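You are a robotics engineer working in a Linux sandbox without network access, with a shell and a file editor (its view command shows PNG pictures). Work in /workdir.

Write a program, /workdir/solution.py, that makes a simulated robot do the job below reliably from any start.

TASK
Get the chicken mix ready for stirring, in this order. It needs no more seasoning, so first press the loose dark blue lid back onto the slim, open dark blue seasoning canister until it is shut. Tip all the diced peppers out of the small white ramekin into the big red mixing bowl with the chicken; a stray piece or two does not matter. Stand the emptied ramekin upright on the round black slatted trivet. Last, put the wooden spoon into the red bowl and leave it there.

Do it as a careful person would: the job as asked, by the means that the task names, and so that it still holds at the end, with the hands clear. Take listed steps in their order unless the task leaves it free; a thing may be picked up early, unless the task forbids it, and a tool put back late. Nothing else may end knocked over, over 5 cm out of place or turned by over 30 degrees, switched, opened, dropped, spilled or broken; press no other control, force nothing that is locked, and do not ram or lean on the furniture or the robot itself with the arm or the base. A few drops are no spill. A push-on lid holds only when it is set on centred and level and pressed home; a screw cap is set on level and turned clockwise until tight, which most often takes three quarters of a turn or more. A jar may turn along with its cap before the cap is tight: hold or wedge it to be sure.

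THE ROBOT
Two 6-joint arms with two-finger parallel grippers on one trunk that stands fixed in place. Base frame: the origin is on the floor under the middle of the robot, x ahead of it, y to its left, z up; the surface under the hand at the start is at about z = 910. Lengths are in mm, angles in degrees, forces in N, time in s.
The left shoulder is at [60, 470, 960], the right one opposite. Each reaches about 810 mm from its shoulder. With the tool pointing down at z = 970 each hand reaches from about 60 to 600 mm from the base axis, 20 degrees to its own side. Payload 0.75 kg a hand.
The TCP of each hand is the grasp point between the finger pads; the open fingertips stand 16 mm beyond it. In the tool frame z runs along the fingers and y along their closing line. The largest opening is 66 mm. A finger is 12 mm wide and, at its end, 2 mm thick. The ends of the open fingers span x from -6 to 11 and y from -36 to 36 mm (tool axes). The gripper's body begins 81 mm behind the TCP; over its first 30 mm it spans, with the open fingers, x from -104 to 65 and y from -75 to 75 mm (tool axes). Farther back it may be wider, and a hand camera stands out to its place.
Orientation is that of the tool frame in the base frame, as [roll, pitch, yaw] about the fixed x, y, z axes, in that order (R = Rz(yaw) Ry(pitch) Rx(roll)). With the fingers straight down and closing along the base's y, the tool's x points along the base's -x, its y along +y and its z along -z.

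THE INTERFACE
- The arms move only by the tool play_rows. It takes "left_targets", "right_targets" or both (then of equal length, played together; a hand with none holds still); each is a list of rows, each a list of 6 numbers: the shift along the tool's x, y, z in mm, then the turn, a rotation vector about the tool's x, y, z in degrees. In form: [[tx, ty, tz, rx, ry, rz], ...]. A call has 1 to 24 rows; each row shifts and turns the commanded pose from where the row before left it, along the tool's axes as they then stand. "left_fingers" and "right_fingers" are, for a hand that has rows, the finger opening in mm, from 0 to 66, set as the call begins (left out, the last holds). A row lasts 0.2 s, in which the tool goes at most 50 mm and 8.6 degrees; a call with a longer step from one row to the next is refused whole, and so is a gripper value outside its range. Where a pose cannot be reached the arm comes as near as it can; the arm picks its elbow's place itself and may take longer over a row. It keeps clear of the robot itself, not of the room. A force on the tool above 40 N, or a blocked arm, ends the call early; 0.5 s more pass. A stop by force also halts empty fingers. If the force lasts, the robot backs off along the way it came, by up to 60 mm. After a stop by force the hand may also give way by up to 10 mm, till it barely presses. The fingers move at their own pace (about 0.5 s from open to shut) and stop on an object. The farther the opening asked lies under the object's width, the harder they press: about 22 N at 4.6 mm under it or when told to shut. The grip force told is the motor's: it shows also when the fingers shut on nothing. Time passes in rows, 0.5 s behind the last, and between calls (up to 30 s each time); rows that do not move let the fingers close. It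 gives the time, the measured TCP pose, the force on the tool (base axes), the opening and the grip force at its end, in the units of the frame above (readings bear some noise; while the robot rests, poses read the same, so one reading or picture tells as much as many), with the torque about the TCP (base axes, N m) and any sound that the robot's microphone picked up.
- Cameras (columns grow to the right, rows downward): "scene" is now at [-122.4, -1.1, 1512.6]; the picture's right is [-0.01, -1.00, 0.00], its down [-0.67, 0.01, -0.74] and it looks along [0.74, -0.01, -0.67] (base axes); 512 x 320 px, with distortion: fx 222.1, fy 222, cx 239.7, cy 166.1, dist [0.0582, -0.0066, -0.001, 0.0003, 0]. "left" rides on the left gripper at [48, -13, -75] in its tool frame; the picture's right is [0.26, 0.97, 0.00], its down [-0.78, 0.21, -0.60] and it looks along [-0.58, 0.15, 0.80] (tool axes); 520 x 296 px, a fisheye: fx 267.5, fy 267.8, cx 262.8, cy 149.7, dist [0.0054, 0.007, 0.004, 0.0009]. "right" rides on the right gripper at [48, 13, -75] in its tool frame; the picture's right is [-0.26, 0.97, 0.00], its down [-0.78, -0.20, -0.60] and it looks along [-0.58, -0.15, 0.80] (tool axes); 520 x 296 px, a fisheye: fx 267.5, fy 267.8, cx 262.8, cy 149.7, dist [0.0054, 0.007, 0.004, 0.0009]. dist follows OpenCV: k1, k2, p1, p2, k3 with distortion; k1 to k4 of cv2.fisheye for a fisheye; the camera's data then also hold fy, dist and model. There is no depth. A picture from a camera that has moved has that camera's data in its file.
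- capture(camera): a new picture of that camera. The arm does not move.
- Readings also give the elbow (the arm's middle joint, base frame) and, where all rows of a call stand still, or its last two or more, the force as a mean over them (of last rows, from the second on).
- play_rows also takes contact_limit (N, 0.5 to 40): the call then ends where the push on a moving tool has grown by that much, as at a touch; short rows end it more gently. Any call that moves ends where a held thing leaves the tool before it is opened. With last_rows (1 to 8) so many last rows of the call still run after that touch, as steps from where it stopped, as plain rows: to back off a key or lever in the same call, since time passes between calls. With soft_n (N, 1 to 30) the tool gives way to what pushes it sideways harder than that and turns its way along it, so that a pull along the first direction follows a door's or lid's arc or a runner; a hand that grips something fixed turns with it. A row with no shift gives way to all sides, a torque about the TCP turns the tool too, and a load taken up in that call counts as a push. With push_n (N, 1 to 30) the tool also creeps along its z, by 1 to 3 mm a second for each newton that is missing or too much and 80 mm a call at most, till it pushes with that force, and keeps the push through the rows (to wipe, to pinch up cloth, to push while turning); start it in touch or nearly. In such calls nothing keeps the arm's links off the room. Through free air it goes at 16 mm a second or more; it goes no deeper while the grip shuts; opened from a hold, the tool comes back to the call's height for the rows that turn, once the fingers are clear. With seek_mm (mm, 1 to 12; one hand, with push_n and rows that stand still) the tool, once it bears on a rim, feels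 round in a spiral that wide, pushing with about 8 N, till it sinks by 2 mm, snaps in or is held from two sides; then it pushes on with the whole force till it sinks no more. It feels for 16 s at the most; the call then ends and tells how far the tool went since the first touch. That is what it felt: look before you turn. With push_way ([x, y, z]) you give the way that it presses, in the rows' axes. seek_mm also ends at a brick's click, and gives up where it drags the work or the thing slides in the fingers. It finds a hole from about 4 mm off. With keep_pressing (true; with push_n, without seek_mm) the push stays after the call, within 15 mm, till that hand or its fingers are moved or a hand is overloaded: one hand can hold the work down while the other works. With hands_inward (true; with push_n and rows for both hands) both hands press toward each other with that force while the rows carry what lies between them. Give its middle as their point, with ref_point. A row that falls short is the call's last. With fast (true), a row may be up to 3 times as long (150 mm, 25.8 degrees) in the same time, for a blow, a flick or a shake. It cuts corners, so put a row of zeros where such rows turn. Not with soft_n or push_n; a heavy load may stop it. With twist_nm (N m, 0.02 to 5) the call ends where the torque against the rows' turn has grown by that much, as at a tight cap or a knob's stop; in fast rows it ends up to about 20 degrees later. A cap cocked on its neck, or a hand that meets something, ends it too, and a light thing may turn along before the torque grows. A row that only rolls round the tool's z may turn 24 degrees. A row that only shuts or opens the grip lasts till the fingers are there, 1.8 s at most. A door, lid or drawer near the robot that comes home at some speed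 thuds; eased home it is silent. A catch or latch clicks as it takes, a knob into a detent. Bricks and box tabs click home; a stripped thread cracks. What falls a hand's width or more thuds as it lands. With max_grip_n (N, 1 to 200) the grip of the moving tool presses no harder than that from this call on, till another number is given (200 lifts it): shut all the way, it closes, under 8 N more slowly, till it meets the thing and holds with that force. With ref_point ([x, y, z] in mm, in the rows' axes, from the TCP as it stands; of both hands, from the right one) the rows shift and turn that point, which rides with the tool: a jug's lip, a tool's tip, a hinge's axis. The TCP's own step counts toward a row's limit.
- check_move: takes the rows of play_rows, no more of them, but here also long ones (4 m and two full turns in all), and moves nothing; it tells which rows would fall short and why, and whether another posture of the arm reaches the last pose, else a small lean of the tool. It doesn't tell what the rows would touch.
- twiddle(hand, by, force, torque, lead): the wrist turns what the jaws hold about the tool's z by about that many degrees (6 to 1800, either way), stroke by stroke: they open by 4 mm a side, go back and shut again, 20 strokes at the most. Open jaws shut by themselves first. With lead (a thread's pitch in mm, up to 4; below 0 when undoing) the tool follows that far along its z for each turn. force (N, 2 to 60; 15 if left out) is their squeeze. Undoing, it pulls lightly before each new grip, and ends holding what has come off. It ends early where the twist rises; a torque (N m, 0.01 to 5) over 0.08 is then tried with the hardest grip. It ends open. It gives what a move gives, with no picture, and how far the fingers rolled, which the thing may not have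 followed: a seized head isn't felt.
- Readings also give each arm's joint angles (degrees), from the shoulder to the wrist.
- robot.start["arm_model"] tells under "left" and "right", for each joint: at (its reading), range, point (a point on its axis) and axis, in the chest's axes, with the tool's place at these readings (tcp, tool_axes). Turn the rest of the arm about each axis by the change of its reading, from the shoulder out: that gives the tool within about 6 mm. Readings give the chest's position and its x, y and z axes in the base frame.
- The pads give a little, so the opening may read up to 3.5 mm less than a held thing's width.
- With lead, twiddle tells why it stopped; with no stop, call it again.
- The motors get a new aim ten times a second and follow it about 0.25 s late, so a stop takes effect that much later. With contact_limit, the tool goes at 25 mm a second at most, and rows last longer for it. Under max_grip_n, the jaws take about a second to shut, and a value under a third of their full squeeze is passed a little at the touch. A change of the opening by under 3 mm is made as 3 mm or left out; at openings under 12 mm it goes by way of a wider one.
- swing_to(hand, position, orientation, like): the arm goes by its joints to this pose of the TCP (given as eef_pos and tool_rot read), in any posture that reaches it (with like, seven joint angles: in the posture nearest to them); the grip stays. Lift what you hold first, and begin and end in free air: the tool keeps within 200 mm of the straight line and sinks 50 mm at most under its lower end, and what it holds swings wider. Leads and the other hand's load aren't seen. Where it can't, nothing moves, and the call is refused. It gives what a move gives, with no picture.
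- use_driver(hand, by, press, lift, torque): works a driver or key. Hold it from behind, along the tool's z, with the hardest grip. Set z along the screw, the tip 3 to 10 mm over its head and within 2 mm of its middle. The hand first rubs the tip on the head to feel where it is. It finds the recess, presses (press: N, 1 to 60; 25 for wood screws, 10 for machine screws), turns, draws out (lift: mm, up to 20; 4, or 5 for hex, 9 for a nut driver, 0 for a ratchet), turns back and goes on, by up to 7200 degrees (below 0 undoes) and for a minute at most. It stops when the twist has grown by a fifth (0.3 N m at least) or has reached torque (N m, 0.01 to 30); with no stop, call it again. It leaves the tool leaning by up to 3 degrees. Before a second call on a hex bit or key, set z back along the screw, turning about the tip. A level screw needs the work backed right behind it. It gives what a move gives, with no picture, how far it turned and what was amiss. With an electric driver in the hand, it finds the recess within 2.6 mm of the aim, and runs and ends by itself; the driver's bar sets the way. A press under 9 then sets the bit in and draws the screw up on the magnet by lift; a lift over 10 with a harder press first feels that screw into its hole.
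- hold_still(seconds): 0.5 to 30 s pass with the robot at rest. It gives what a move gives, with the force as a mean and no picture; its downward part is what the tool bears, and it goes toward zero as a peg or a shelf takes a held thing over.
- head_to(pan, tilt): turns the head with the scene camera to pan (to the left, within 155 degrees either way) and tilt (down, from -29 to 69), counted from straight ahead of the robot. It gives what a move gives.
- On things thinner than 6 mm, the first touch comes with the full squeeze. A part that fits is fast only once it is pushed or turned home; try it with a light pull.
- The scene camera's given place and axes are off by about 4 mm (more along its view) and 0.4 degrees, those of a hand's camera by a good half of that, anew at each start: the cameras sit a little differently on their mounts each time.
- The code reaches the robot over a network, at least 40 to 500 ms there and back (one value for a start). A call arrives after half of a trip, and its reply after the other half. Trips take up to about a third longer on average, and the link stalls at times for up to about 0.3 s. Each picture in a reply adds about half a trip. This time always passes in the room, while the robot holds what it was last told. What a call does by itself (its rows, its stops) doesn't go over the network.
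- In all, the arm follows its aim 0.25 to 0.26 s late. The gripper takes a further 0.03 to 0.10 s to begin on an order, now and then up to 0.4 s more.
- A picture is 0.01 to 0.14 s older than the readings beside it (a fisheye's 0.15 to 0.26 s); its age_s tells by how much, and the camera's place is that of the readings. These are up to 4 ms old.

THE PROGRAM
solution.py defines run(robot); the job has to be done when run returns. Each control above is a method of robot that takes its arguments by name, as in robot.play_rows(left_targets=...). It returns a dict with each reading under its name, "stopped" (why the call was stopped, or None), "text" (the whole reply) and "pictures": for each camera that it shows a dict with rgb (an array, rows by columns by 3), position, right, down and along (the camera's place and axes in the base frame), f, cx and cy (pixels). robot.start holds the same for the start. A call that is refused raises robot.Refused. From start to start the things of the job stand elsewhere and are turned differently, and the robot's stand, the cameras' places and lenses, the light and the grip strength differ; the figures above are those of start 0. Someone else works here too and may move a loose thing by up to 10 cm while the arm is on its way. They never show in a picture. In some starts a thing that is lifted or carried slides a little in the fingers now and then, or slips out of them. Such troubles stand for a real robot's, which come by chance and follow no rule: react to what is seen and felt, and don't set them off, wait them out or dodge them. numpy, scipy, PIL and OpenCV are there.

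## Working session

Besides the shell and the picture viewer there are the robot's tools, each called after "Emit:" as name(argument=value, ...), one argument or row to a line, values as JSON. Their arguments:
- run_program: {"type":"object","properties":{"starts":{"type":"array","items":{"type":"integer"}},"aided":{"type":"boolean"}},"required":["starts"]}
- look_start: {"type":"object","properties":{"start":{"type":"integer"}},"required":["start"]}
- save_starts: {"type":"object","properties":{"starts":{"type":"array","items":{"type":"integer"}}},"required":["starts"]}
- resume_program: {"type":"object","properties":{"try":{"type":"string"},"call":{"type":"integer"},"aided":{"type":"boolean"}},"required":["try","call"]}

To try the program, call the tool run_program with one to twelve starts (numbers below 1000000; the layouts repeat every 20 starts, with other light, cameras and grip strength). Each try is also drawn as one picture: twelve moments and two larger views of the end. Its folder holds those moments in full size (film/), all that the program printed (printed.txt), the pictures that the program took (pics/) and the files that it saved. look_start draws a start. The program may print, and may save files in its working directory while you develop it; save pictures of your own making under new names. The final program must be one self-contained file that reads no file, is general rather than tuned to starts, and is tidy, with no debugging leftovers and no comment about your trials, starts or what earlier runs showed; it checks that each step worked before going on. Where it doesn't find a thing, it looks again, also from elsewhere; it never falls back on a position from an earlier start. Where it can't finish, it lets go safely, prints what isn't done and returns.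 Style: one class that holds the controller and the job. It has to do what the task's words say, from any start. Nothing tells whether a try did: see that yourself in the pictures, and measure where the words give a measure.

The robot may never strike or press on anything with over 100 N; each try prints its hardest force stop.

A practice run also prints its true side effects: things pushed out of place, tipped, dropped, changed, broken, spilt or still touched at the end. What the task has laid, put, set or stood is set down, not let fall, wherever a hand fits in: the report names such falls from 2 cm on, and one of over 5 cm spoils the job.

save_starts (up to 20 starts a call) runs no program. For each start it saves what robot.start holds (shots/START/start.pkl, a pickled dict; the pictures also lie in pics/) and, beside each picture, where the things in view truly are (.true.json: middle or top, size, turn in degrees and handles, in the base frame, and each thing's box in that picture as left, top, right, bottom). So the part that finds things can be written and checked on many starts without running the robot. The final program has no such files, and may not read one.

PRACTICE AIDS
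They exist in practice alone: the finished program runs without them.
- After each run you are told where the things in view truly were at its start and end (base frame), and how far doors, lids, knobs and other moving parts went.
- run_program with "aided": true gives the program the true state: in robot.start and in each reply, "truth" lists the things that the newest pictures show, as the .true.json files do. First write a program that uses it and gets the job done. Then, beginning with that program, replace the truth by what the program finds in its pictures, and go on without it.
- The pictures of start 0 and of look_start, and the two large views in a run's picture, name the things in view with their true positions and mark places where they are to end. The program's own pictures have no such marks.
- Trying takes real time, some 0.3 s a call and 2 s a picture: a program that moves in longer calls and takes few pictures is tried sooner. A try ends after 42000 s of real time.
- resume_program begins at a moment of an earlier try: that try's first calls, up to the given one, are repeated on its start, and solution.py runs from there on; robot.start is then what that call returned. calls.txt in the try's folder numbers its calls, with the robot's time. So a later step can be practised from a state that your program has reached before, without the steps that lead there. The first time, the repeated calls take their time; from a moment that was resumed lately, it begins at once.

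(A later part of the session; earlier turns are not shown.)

```bash
cd /workdir/dev; ls; cat mk.sh; wc -l p*.py; cat p0_head.py p1_arm.py
```

```text
core.py
dbg.py
e1.py
geo.py
kin.py
last.sh
m.png
mk.sh
mont.py
off.py
old
p0_head.py
p1_arm.py
p2_see.py
p3_job.py
p9_run.py
plot.py
t_can.py
t_k.py
t_lag.py
t_plan.py
t_s5.py
t_spot.py
#!/bin/sh
# mk.sh [dbg [experiment]] : builds ../solution.py
cd /workdir/dev
if [ -z "$1" ]; then cat p0_head.py p1_arm.py p2_see.py p3_job.py p9_run.py > ../solution.py
else cat p0_head.py p1_arm.py p2_see.py p3_job.py dbg.py $2 > ../solution.py; fi
python3 -m py_compile ../solution.py && rm -rf ../__pycache__
  101 p0_head.py
  227 p1_arm.py
  205 p2_see.py
  418 p3_job.py
    2 p9_run.py
   11 plot.py
  964 total
"""Gets the chicken mix ready for stirring: lid on the canister, peppers into the bowl,
ramekin onto the trivet, spoon into the bowl. Lengths are in mm, angles in degrees."""
from itertools import product
from types import SimpleNamespace

import cv2
import numpy as np
from scipy.ndimage import gaussian_filter1d, map_coordinates
from scipy.spatial.transform import Rotation

X, Y, Z = np.eye(3)
WORKTOP = 910.0
CLEAR_HEIGHT = 1120.0

# The arm: its reach from shoulder to wrist, and how far each joint stays behind its command,
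# by friction and, for each 100 mm of leverage, by the arm's weight and the friction that this adds.
TOOL_LENGTH = 200.0
REACH = 580.0
FRICTION = np.array([0.18, 0.32, 0.40, 0.17, 0.20, 0.15])
SAG = np.array([0.0, 0.25, 0.13, 0.4, 0.3, 0.0])
LOADED_FRICTION = np.array([0.0, 0.16, 0.0, 0.0, 0.0, 0.0])
STIFFNESS = np.array([0.75, 4.6, 4.0, 0.18, 0.65, 0.18])  # N m for each degree

# The hand, in tool axes: the middle of the fingertips, their corner on the camera's side, and its body.
TIP = np.array([2.6, 0.0, 18.2])
HEEL = np.array([7.3, 0.0, 18.2])
BODY = np.array([(x, y, z) for z in (-81, -111) for x, y in
                 [*product((-28, 28), (-75, -38, 38, 75)), *product((-104, -60, 0, 65), (-28, 28))]]
                + [*product((-35, 35), (-35, 35), (-150, -200)), *product((-20, 30), (-55, 55), (-45,))], float)
FINGERS = np.array([*product((5,), (-38, 38), (15, -15))], float)

# Radius and height of the round things.
SIZE = {"lid": (34.7, 7.0), "canister": (32.6, 110.0), "ramekin": (49.0, 58.0),
        "bowl": (137.5, 112.0), "trivet": (90.0, 18.0)}


def turn(axis, degrees=1.0):
    return Rotation.from_rotvec(np.asarray(axis, float) * degrees, degrees=True).as_matrix()


def turn_between(a, b):
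    """The rotation vector, in base axes, that takes orientation a to b."""
    return Rotation.from_matrix(b @ a.T).as_rotvec(degrees=True)


def between(poses, step, swing):
    """The poses after the first, with more put in so that none is farther than a step and a swing from the last."""
    for (pos, rot), (to_pos, to_rot) in zip(poses, poses[1:]):
        spin = turn_between(rot, to_rot)
        count = int(max(1, np.ceil(np.linalg.norm(to_pos - pos) / step), np.ceil(np.linalg.norm(spin) / swing)))
        for part in np.arange(1, count + 1) / count:
            yield pos + part * (to_pos - pos), turn(spin, part) @ rot


def unit(v):
    return v / (np.linalg.norm(v, axis=-1, keepdims=True) + 1e-12)


def heading_of(v):
    return np.degrees(np.arctan2(v[1], v[0]))


def flat(heading):
    return turn(Z, heading)[:, 0]


def leaning(heading, lean=0.0, roll=0.0):
    """Fingers raised from straight down towards the heading; unrolled, the camera is behind and under them."""
    return turn(Z, heading) @ turn(Y, -lean) @ np.diag([-1.0, 1.0, -1.0]) @ turn(Z, roll)


def circle(radius, height, degrees):
    a = np.radians(degrees)
    return np.stack([radius * np.cos(a), radius * np.sin(a), height + 0 * a], 1)


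def rings(height, *radii):
    return np.vstack([circle(r, height, np.arange(11.0 * k, 360, 22.5)) for k, r in enumerate(radii)])


def ramp(value, low, high):
    return np.clip((value - low) / (high - low), 0.0, 1.0)


# How each thing looks: colours that are expected, or not, at points about its foot, and the least score
# that counts as found. Round things have x towards the camera; the spoon's handle runs from its head along -x.
HANDLE = np.outer(np.linspace(-55, -250, 16), X)
LABEL = np.array([*product((28,), (-16, 0, 16), range(10, 100, 12))], float)
FLANKS = np.array([*product((0,), (-48, -40, 40, 48), range(15, 90, 12))], float)
LOOKS = {
    "lid": (0.6, [("blue", rings(7, 15, 31)), ("not blue", rings(3, 39, 46)), ("not dark", rings(0, 48, 56))]),
    "canister": (0.3, [("wood", rings(110, 15, 29)), ("not wood", rings(110, 37, 43)), ("not blue", rings(110, 44)),
                       ("some blue", LABEL), ("not pale", LABEL), ("not red", LABEL), ("not blue", FLANKS)]),
    "ramekin": (0.2, [("pepper", rings(50, 18, 35)), ("some green", rings(48, 10, 20, 30)), ("not pepper", rings(58, 47, 54))]),
    "bowl": (0.35, [("red", rings(112, 128, 134)), ("not red", rings(112, 142, 152))]),
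    "trivet": (0.65, [("dark", rings(18, 30, 60, 85)), ("not dark", rings(14, 98, 108))]),
    "spoon": (0.2, [("wood", rings(15, 8, 19)), ("not wood", rings(15, 48, 58)), ("wood", rings(15, 20) * (1.8, 1, 1)),
                    ("wood", HANDLE + 10 * Z), ("not wood", np.vstack([HANDLE + (0, side, 10) for side in (-14, 14)]))]),
}


class Cook:
    """Moves the arms, finds the things and does the job. A step that goes wrong raises RuntimeError."""

    def __init__(self, robot):
        self.robot = robot
        self.now = dict(robot.start)
        self.at = {}
        self.arm = {hand: self.read_arm(hand) for hand in ("left", "right")}

    # ---------------------------------------------------------------- the arms

    def read_arm(self, hand):
        """An arm's geometry and state. 'aim' is its commanded pose, 'skew' the tool's true turn from its reading."""
        model = self.robot.start["arm_model"][hand]
        chest = np.array(self.now["chest position"])
        used = [j for j, (low, high) in enumerate(model["range"]) if high > low]
        points = np.array(model["point"])[used] + chest
        return SimpleNamespace(
            used=used, at=np.array(model["at"])[used], limits=np.array(model["range"])[used],
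            points=points, axes=unit(np.array(model["axis"])[used]), shoulder=points[1],
            tcp=np.array(model["tcp"]) + chest, tool=Rotation.from_matrix(np.array(model["tool_axes"]).T).as_matrix(),
            home=self.reading(hand), aim=self.reading(hand), skew=np.eye(3), load=None,
            camera=self.find_camera(hand, self.robot.start["pictures"][hand]))

    def reading(self, hand):
        rot = Rotation.from_euler("xyz", self.now[hand + "_tool_rot"], degrees=True).as_matrix()
        return np.array(self.now[hand + "_eef_pos"], float), rot

    def pose(self, hand):
        pos, rot = self.reading(hand)
        return pos, rot @ self.arm[hand].skew

    def joints(self, hand):
        return np.array(self.now[hand + "_joint angles"], float)[self.arm[hand].used]

    def forward(self, hand, q):
        """The tool's place, axes and Jacobian at these joint angles."""
        arm = self.arm[hand]
        steps = Rotation.from_rotvec(arm.axes * (q - arm.at)[:, None], degrees=True).as_matrix()
        rot, shift, axes, points = np.eye(3), np.zeros(3), [], []
        for step, axis, point in zip(steps, arm.axes, arm.points):
            axes.append(rot @ axis)
            points.append(rot @ point + shift)
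            shift = shift + rot @ (point - step @ point)
            rot = rot @ step
        pos, axes = rot @ arm.tcp + shift, np.array(axes)
        return pos, rot @ arm.tool, np.vstack([np.radians(np.cross(axes, pos - points)).T, axes.T])

    def inverse(self, hand, pos, rot, q):
        """The joint angles for a pose that are reached by going on from q."""
        for _ in range(40):
            p, r, jacobian = self.forward(hand, q)
            miss = np.r_[pos - p, turn_between(r, rot)]
            step = np.linalg.solve(jacobian.T @ jacobian + 1e-4 * np.eye(6), jacobian.T @ miss)
            q = q + step * min(1.0, 15.0 / (np.abs(step).max() + 1e-9))
            if np.abs(step).max() < 2e-3:
                break
        return q

    def postures(self, hand, pos, rot):
        """The joint angles for a pose, with the wrist bent one way and the other."""
        q = self.inverse(hand, pos, rot, np.array([heading_of(self.wrist(hand, pos, rot)), 0, 110, 0, 45, 0.0]))
        both = [q, q * (1, 1, 1, 1, -1, 1) + (0, 0, 0, 180, 0, 180)]
        return sorted(((q + 180) % 360 - 180 for q in both), key=lambda q: -q[4])

    def wrist(self, hand, pos, rot):
        return pos - TOOL_LENGTH * rot[:, 2] - self.arm[hand].shoulder

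    def bearing(self, hand, pos):
        return heading_of(pos - self.arm[hand].shoulder)

    def clearance(self, pos, rot):
        """The least gap between the hand and the worktop or the things on it, but for the one the fingers are at."""
        points = pos + np.vstack([BODY, FINGERS]) @ rot.T
        least = points[:len(BODY), 2].min() - WORKTOP
        held = [arm.load.name for arm in self.arm.values() if arm.load]
        for name in {"canister", "ramekin", "bowl", "trivet"}.intersection(self.at).difference(held):
            radius, height = SIZE[name]
            gaps = np.maximum(np.hypot(*(points - self.at[name]).T[:2]) - radius, points[:, 2] - WORKTOP - height)
            at_work = np.hypot(*(pos - self.at[name])[:2]) < radius + 10
            least = min(least, gaps[:len(BODY) if at_work else None].min())
        return least

    def ways(self, hand, options, start=None):
        """Of the options (cost, choice, poses), those whose poses the arm can take in turn, the best first.

        Yields the choice and the joint angles at its first pose; with 'start' these follow on from those."""
        ranked = []
        for cost, choice, poses in options:
            spans = [np.linalg.norm(self.wrist(hand, *pose)) for pose in poses]
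            if 170 < min(spans) and max(spans) < REACH + 20:
                gap = min(self.clearance(*pose) for pose in poses)
                strain = max(max(spans) - REACH + 10, 0) + max(220 - min(spans), 0) + 2 * max(20 - gap, 0)
                ranked += [(cost + strain, choice, poses)] * int(gap > 3)
        for _, choice, poses in sorted(ranked, key=lambda option: option[0]):
            for q in self.postures(hand, *poses[0]) if start is None else [start]:
                if self.can_follow(hand, q, poses):
                    yield choice, q

    def can_follow(self, hand, q, poses):
        """Whether the joints get through the poses from q, within their limits and with the wrist never straight."""
        low, high = (self.arm[hand].limits + (6, -6)).T
        bent = np.sign(q[4])
        for pose in between([self.forward(hand, q)[:2], *poses], 150.0, 25.0):
            q = self.inverse(hand, *pose, q)
            if not ((low < q).all() and (q < high).all() and q[4] * bent > 15):
                return False
        return True

    def choose(self, hand, options, start=None):
        for way in self.ways(hand, options, start):
            return way
        raise RuntimeError("the %s hand has no way to get there" % hand)

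    # ---------------------------------------------------------------- moves

    def call(self, name, **args):
        try:
            reply = getattr(self.robot, name)(**args)
        except self.robot.Refused as refusal:
            raise RuntimeError("%s was refused: %s" % (name, refusal)) from refusal
        self.now.update(reply)
        return reply

    def play(self, hand, aims, fingers=None, rest=0, **options):
        """Leads the commanded pose through the aims."""
        arm = self.arm[hand]
        path = [arm.aim, *between([arm.aim, *aims], 48.0, 8.4)]
        rows = [np.r_[rot.T @ (to_pos - pos), rot.T @ turn_between(rot, to_rot)].tolist()
                for (pos, rot), (to_pos, to_rot) in zip(path, path[1:])] + [[0.0] * 6] * rest
        if fingers is not None:
            options[hand + "_fingers"] = float(fingers)
        for first in range(0, len(rows), 24):
            stopped = self.call("play_rows", **{hand + "_targets": rows[first:first + 24]}, **options)["stopped"]
            if stopped:
                arm.aim = self.reading(hand)
                raise RuntimeError(stopped)
        arm.aim = path[-1]

    def lag(self, hand, q):
        """How far each joint sags, and how far its command must lead it before it moves."""
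        _, rot, jacobian = self.forward(hand, q)
        lever = (np.degrees(jacobian[2]) - 120 * np.cross(jacobian[3:].T, rot[:, 2])[:, 2]) / 100
        return SAG * lever, FRICTION + LOADED_FRICTION * np.abs(lever)

    def move(self, hand, *poses, step=30.0, swing=6.0, **options):
        """Takes the tool through the poses in straight lines, with commands that make up for the joints' lag."""
        q, aims = self.inverse(hand, *self.reading(hand), self.joints(hand)), []
        for pos, rot in between([self.pose(hand), *poses], step, swing):
            before, q = q, self.inverse(hand, pos, rot @ self.arm[hand].skew.T, q)
            sag, friction = self.lag(hand, q)
            aims.append(self.forward(hand, q + sag + friction * np.clip((q - before) / 0.03, -1, 1))[:2])
        self.play(hand, aims, **options)

    def settle(self, hand, pos, rot, within=0.8, tries=3, **options):
        """Moves to a pose, then nudges the joints that are still off until the tool is that near."""
        self.move(hand, (pos, rot), **options)
        rot = rot @ self.arm[hand].skew.T
        goal = self.inverse(hand, pos, rot, self.joints(hand))
        sag, friction = self.lag(hand, goal)
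        lever = np.linalg.norm(self.forward(hand, goal)[2][:3], axis=0) + 0.8
        last = np.full(6, np.inf)
        for _ in range(tries):
            p, r = self.reading(hand)
            if np.linalg.norm(p - pos) < within and np.linalg.norm(turn_between(r, rot)) < 0.7:
                break
            q = self.inverse(hand, p, r, goal)
            lead = self.inverse(hand, *self.arm[hand].aim, goal) - q - sag
            way = np.sign(goal - q)
            stuck = (np.abs(q - last) < 0.03) & (lead * way > 0)
            push = np.minimum(np.maximum(lead * way, 0.7 * friction) + 0.05 * stuck, friction + 0.6)
            lagging = np.abs(goal - q) * lever > 0.45 * within
            last = q
            self.play(hand, [self.forward(hand, goal + sag + np.where(lagging, way * push, 0.5 * lead))[:2]])

    def press(self, hand, pos, rot, *forces):
        """With the tool touching at this pose, bends the joints so that it pushes straight down with each force in turn."""
        q = self.inverse(hand, pos, rot @ self.arm[hand].skew.T, self.joints(hand))
        sag, friction = self.lag(hand, q)
        bend = -np.degrees(self.forward(hand, q)[2][2]) / 1000 / STIFFNESS
        self.play(hand, [self.forward(hand, q + sag + force * bend + friction * np.clip(50 * bend, -1, 1))[:2] for force in forces])

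    def lower(self, hand, pos, rot, doubt=8.0):
        """Goes down to about this pose until the hand, or what it holds, is borne; then takes the push off."""
        self.move(hand, (pos + (doubt + 4) * Z, rot), step=12)
        self.move(hand, (pos + doubt * Z, rot), step=2)
        pos, free = self.pose(hand)
        for down in np.arange(3.0, 2 * doubt + 6, 3.0):
            self.move(hand, (pos - down * Z, free), step=2)
            if self.pose(hand)[0][2] > pos[2] - down + 3.5:
                break
        self.move(hand, self.pose(hand))

    def grip(self, hand, opening):
        self.play(hand, [], fingers=opening, rest=4)

    def above(self, hand, pos, rot, height=CLEAR_HEIGHT):
        """The pose raised to a height, and drawn in towards the shoulder if the arm is too short for that."""
        pos = np.array([pos[0], pos[1], max(pos[2], height)])
        wrist = self.wrist(hand, pos, rot)
        too_far = np.hypot(*wrist[:2]) - np.sqrt((REACH + 10) ** 2 - wrist[2] ** 2)
        return pos - max(too_far, 0.0) * unit(wrist * (1, 1, 0)), rot

    def rise(self, hand, height=CLEAR_HEIGHT, **options):
        pos, rot = self.pose(hand)
        self.move(hand, *(self.above(hand, pos, rot, z) for z in np.linspace(pos[2], height, 4)[1:]), **options)

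    def travel(self, hand, pos, rot, q, fingers=None):
        """Takes the empty hand over everything to a pose, in the posture of the joint angles q."""
        arm = self.arm[hand]
        if self.pose(hand)[0][2] < CLEAR_HEIGHT - 15:
            self.rise(hand)
        high = self.above(hand, pos, rot @ arm.skew.T)
        like = np.zeros(7)
        like[arm.used] = self.inverse(hand, *high, q)
        angles = Rotation.from_matrix(high[1]).as_euler("xyz", degrees=True)
        stopped = self.call("swing_to", hand=hand, position=high[0].tolist(), orientation=angles.tolist(), like=like.tolist())["stopped"]
        arm.aim = self.reading(hand) if stopped else high
        if stopped:
            raise RuntimeError(stopped)
        self.move(hand, (pos, rot), fingers=fingers)

    def park(self, hand):
        arm = self.arm[hand]
        if np.linalg.norm(self.pose(hand)[0] - arm.home[0]) > 30:
            self.travel(hand, *arm.home, arm.at, fingers=66)
```

```bash
cd /workdir/dev; cat p2_see.py
```

```text
    # ---------------------------------------------------------------- pictures

    @staticmethod
    def axes_of(picture):
        return Rotation.from_matrix(np.array([picture[k] for k in ("right", "down", "along")]).T).as_matrix()

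    @staticmethod
    def view_of(picture, pos, rot):
        """The picture with the worktop's grey made white, and its camera; 'free' marks what may be used."""
        rgb = picture["rgb"].astype(np.float32)
        light = rgb.mean(2)
        grey = np.ptp(rgb, axis=2) <= np.maximum(0.3 * light, 8)
        low, high = np.percentile(light[grey], [60, 92])
        white = np.median(rgb[grey & (light >= low) & (light <= high)], axis=0) + 1e-3
        return SimpleNamespace(
            rgb=rgb / white, pos=pos, rot=rot, focus=np.array([picture["f"], picture["fy"]]),
            centre=np.array([picture["cx"], picture["cy"]]), dist=picture["dist"],
            on_hand=picture["model"] == "fisheye", free=np.ones(light.shape, np.float32), shades={})

    def look(self, camera):
        picture = self.call("capture", camera=camera)["pictures"][camera]
        if camera == "scene":
            return self.view_of(picture, np.array(picture["position"]), self.axes_of(picture))
        pos, rot = self.pose(camera)
        offset, axes = self.arm[camera].camera
        view = self.view_of(picture, pos + rot @ offset, rot @ axes)
        blade = [(9, -1, 17.5), (-2.5, -1, 17.5), (9, 3.5, 17.5), (-28, 5.5, -54), (20, 23, -36), (22, 3, -36), (-15, 26, -60)]
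        knuckle = [(20, 4, -32), (20, 30, -32), (30, 5, -44), (30, 30, -44), (30, 5, -60), (30, 32, -60), (-28, 5.5, -60), (-20, 40, -70)]
        for side, corners in product((-1, 1), (blade, knuckle)):
            corners = (corners + self.now[camera + "_width"] / 2 * Y) * (1, side, 1)
            self.hide(view, pos + corners @ rot.T)
        return view

    def hide(self, view, corners):
        """Leaves out the part of a view that a convex body covers."""
        points = np.concatenate([(corners[:, None] * t + corners * (1 - t)).reshape(-1, 3) for t in (0.25, 0.5)])
        hull = cv2.convexHull(self.project(view, points).round().astype(np.int32))
        cv2.fillConvexPoly(view.free, hull, 0.0)
        cv2.polylines(view.free, [hull], True, 0.0, 4)

    @staticmethod
    def project(view, points):
        x, y, z = np.moveaxis((points - view.pos) @ view.rot, -1, 0)
        if view.on_hand:
            r = np.hypot(x, y) + 1e-9
            angle = np.arctan2(r, z)
            gain = angle * np.polyval([*view.dist[::-1], 1.0], np.minimum(angle, 1.3) ** 2) / r
            x, y = x * gain, y * gain
        else:
            k1, k2, p1, p2, k3 = view.dist
            x, y = np.array([x, y]) / np.maximum(z, 1e-6)
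            r2 = np.minimum(x * x + y * y, 3.0)
            gain = np.polyval([k3, k2, k1, 1.0], r2) + np.clip(2 * p1 * y + 2 * p2 * x, -0.1, 0.1)
            x, y = x * gain + p2 * r2, y * gain + p1 * r2
        return np.stack([x, y], -1) * view.focus + view.centre

    @staticmethod
    def sample(image, pixels, outside="nearest"):
        return map_coordinates(image, [pixels[..., 1], pixels[..., 0]], order=1, mode=outside)

    @staticmethod
    def shade(view, name):
        """How much each pixel is of a colour, from 0 to 1; 'darkness' and 'warmth' are for finding edges."""
        if not view.shades:
            r, g, b = np.moveaxis(cv2.GaussianBlur(view.rgb, (0, 0), 0.6), 2, 0)
            light = (r + g + b) / 3
            view.shades = {"darkness": -light, "warmth": r + g - 2 * b}
            r, g, b = np.array([r, g, b]) / (light + 0.04)
            view.shades.update(
                red=ramp(r - g, 0.3, 0.7) * ramp(g - b, 0.3, 0.1),
                blue=ramp(b - r, 0.08, 0.22) * ramp(light, 0.95, 0.7),
                wood=ramp(r - b, 0.15, 0.36) * ramp(r - g, 0.0, 0.09) * ramp(g - b, 0.04, 0.14),
                green=ramp(g - np.maximum(r, b), 0.03, 0.2) * ramp(g - b, 0.2, 0.4),
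                pepper=ramp(np.maximum(r, g) - b, 0.2, 0.5),
                pale=ramp(light, 0.6, 0.85) * ramp(np.ptp([r, g, b], axis=0), 0.2, 0.1),
                dark=ramp(light, 0.72, 0.5) * ramp(np.ptp([r, g, b], axis=0), 0.4, 0.25))
        return view.shades[name]

    def likeness(self, view, looks, places, yaws):
        """How well each of the places, turned by its yaw from the way to the camera, has the colours of a thing."""
        score = 1.0
        yaws = np.radians(heading_of((view.pos - places).T) + yaws)[:, None]
        cos, sin = np.cos(yaws), np.sin(yaws)
        for words, points in looks:
            x, y, z = points.T
            pixels = self.project(view, places[:, None] + np.stack([cos * x - sin * y, sin * x + cos * y, z + 0 * cos], -1))
            seen = self.sample(view.free, pixels, "constant")
            shade = self.sample(self.shade(view, words.split()[-1]), pixels)
            hidden = np.maximum(0.4 * len(points) - seen.sum(1), 0.0)
            share = (shade * seen).sum(1) / (seen.sum(1) + hidden)
            if words.startswith("not"):
                share = 1 - share
            elif words.startswith("some"):
                share = np.minimum(0.2 + 3 * share + hidden / (0.4 * len(points)), 1.0)
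            score = score * share
        return score

    def spot(self, view, name, near, reach):
        """The place within reach of 'near' that looks most like the thing, or None."""
        least, looks = LOOKS[name]
        steps = np.arange(-reach, reach + 1, 7.0)
        places = near + np.array([*product(steps, steps, (0,))])
        pixels = self.project(view, places + looks[0][1][0, 2] * Z)
        places = places[(np.abs(pixels - view.centre) < 1.2 * view.centre).all(1) & (places[:, 0] > 150)]
        if not len(places):
            return None
        places = places[np.argsort(-self.likeness(view, looks[:2], places, 0.0))[:200]]
        turns = np.arange(0, 360, 3.0) if name == "spoon" else np.zeros(1)
        places, yaws = np.repeat(places, len(turns), 0), np.tile(turns, len(places))
        # A hand's camera is not quite where it is read, so for it the distance is searched as well.
        five = range(-2, 3)
        around = np.array([*product(five, five, five if view.on_hand else (0,), five if name == "spoon" else (0,))])
        for step in (3.0, 1.5, 0.75):
            best = self.likeness(view, looks, places, yaws).argmax()
            places = places[best] + step * (around[:, :3] * (1, 1, 0) + around[:, 2:3] * 0.015 * (places[best] - view.pos))
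            yaws = yaws[best] + 0.4 * step * around[:, 3]
        scores = self.likeness(view, looks, places, yaws)
        top = scores >= 0.98 * scores.max()
        pos = places[top].mean(0)
        found = SimpleNamespace(pos=pos, rot=turn(Z, heading_of(view.pos - pos) + yaws[top].mean()), score=scores.max())
        return found if found.score > least else None

    def fit(self, view, outline, pos, rot, spread, reaches=(10, 5, 3, 2)):
        """Shifts and turns an outline onto the edges in a view.

        outline(eye) gives (shade, points, tangents) for each edge, across which that shade falls off.
        'spread' tells how far the pose may be off; 'reaches' are the pixels searched in each round."""
        x, spread = np.zeros(6), np.array(spread, float)

        def place(x, points):
            return self.project(view, pos + x[:3] + points @ (turn(x[3:]) @ rot).T)

        for reach in reaches:
            steps = np.arange(-reach - 1, reach + 1.01, 0.25)
            parts = []
            for shade, points, tangents in outline((turn(x[3:]) @ rot).T @ (view.pos - pos - x[:3])):
                at = place(x, points)
                out = unit(place(x, points + 0.3 * tangents) - at) @ [[0, 1], [-1, 0]]
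                lines = at[:, None] + out[:, None] * steps[:, None]
                fall = -4 * gaussian_filter1d(self.sample(self.shade(view, shade), lines), 2.0, order=1, mode="nearest")
                fall *= self.sample(view.free, lines, "constant") > 0.9
                best = (fall * np.exp(-0.5 * (steps / reach) ** 2)).argmax(1)
                for _ in range(3):
                    best = np.clip(best, 1, len(steps) - 2)
                    before, peak, after = (fall[np.arange(len(best)), best + k] for k in (-1, 0, 1))
                    shift = steps[best] + 0.25 * np.clip((after - before) / (2 * (2 * peak - before - after) + 1e-9), -1, 1)
                    best = best + (after > peak) - (before > peak)
                seen = self.sample(view.free, at, "constant") > 0.9
                strong = seen & (peak > 0.015) & (before > 0) & (after > 0)
                parts.append((points, at + out * shift[:, None], out, strong * np.minimum(peak / 0.05, 1.0), seen))
            points, edges, normals, weights, seen = (np.concatenate(part) for part in zip(*parts))
            scale = 0.2 * reach
            for _ in range(6):
                at = place(x, points)
                miss = ((edges - at) * normals).sum(1)
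                slopes = np.stack([((place(x + 0.01 * d, points) - at) * normals).sum(1) / 0.01 for d in np.eye(6)], 1)
                trust = weights / (1 + (miss / scale) ** 2) ** 2 / (1.5 * scale) ** 2
                x += np.linalg.solve(slopes.T @ (slopes * trust[:, None]) + np.diag(spread ** -2),
                                     slopes.T @ (trust * miss) - x / spread ** 2)
        hits = (np.abs(miss) < 0.8) & (weights > 0)
        return SimpleNamespace(pos=pos + x[:3], rot=turn(x[3:]) @ rot, match=hits.sum() / max(seen.sum(), 0.3 * len(seen)))

    @staticmethod
    def arc(shade, radius, height, degrees):
        return shade, circle(radius, height, degrees), circle(1.0, 0.0, degrees + 90)

    @staticmethod
    def line(shade, a, b, count, trim):
        return shade, a + np.outer(np.linspace(trim, 1 - trim, count), b - a), np.tile(unit(b - a), (count, 1))

    def outline(self, name, eye):
        """The edges that a thing shows to an eye, about the middle of its rim (of the spoon: of its head)."""
        around = np.arange(-180, 180, 3.0)
        if name == "spoon":
            side = unit(np.cross(eye, X))
            neck, end = -50 * X, -248 * X
            oval = np.array([41.0, 24.5, 1.0])
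            head = around[np.abs(around) < 160]
            return [("warmth", circle(1, 6, head) * oval, unit(circle(1, 0, head + 90) * oval)),
                    self.line("warmth", neck + 5.3 * side, end + 6.4 * side, 50, 0.01),
                    self.line("warmth", end - 6.4 * side, neck - 5.3 * side, 50, 0.01)]
        if name == "ramekin":
            return [self.arc("darkness", 44.2, 0.0, around)]
        radius = SIZE[name][0]
        facing = np.degrees(np.arccos(min(radius / np.hypot(eye[0], eye[1]), 1.0)))
        near = heading_of(eye) + around[np.abs(around) < facing - 10]
        far = heading_of(eye) + around[np.abs(around) >= facing]
        if name == "lid":
            return [self.arc("darkness", radius, -7.0, near), self.arc("darkness", radius, -1.3, far)]
        return [self.arc("warmth", radius, -4.3, near[::2]), self.arc("warmth", radius - 0.2, 0.0, far),
                self.arc("darkness", radius - 1.8, -0.5, around)]

    def find_camera(self, hand, picture):
        """Where a hand's camera really sits on the tool, from the fingers in its picture."""
        pos, rot = self.reading(hand)
        view = self.view_of(picture, rot.T @ (picture["position"] - pos), rot.T @ self.axes_of(picture))
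        finger = [(14.72, 15.56, -15), (8.18, 2.52, 16.74), (8.18, 0, 16.74), (-1.38, -0.06, 16.59), (-18.08, 4.5, -30)]
        edges = []
        for side in (-1, 1):
            corners = (finger + self.now[hand + "_width"] / 2 * Y) * (1, side, 1)
            for a, b, count, trim in ((0, 1, 16, 0.1), (2, 3, 8, 0.2), (3, 4, 16, 0.08)):
                edges.append(self.line("darkness", *corners[[a, b][::side]], count, trim))
        tool = self.fit(view, lambda eye: edges, np.zeros(3), np.eye(3), [2.5, 2.5, 3, 0.2, 0.2, 0.2], (16, 10, 5, 3, 2))
        return tool.rot.T @ (view.pos - tool.pos), tool.rot.T @ view.rot
```

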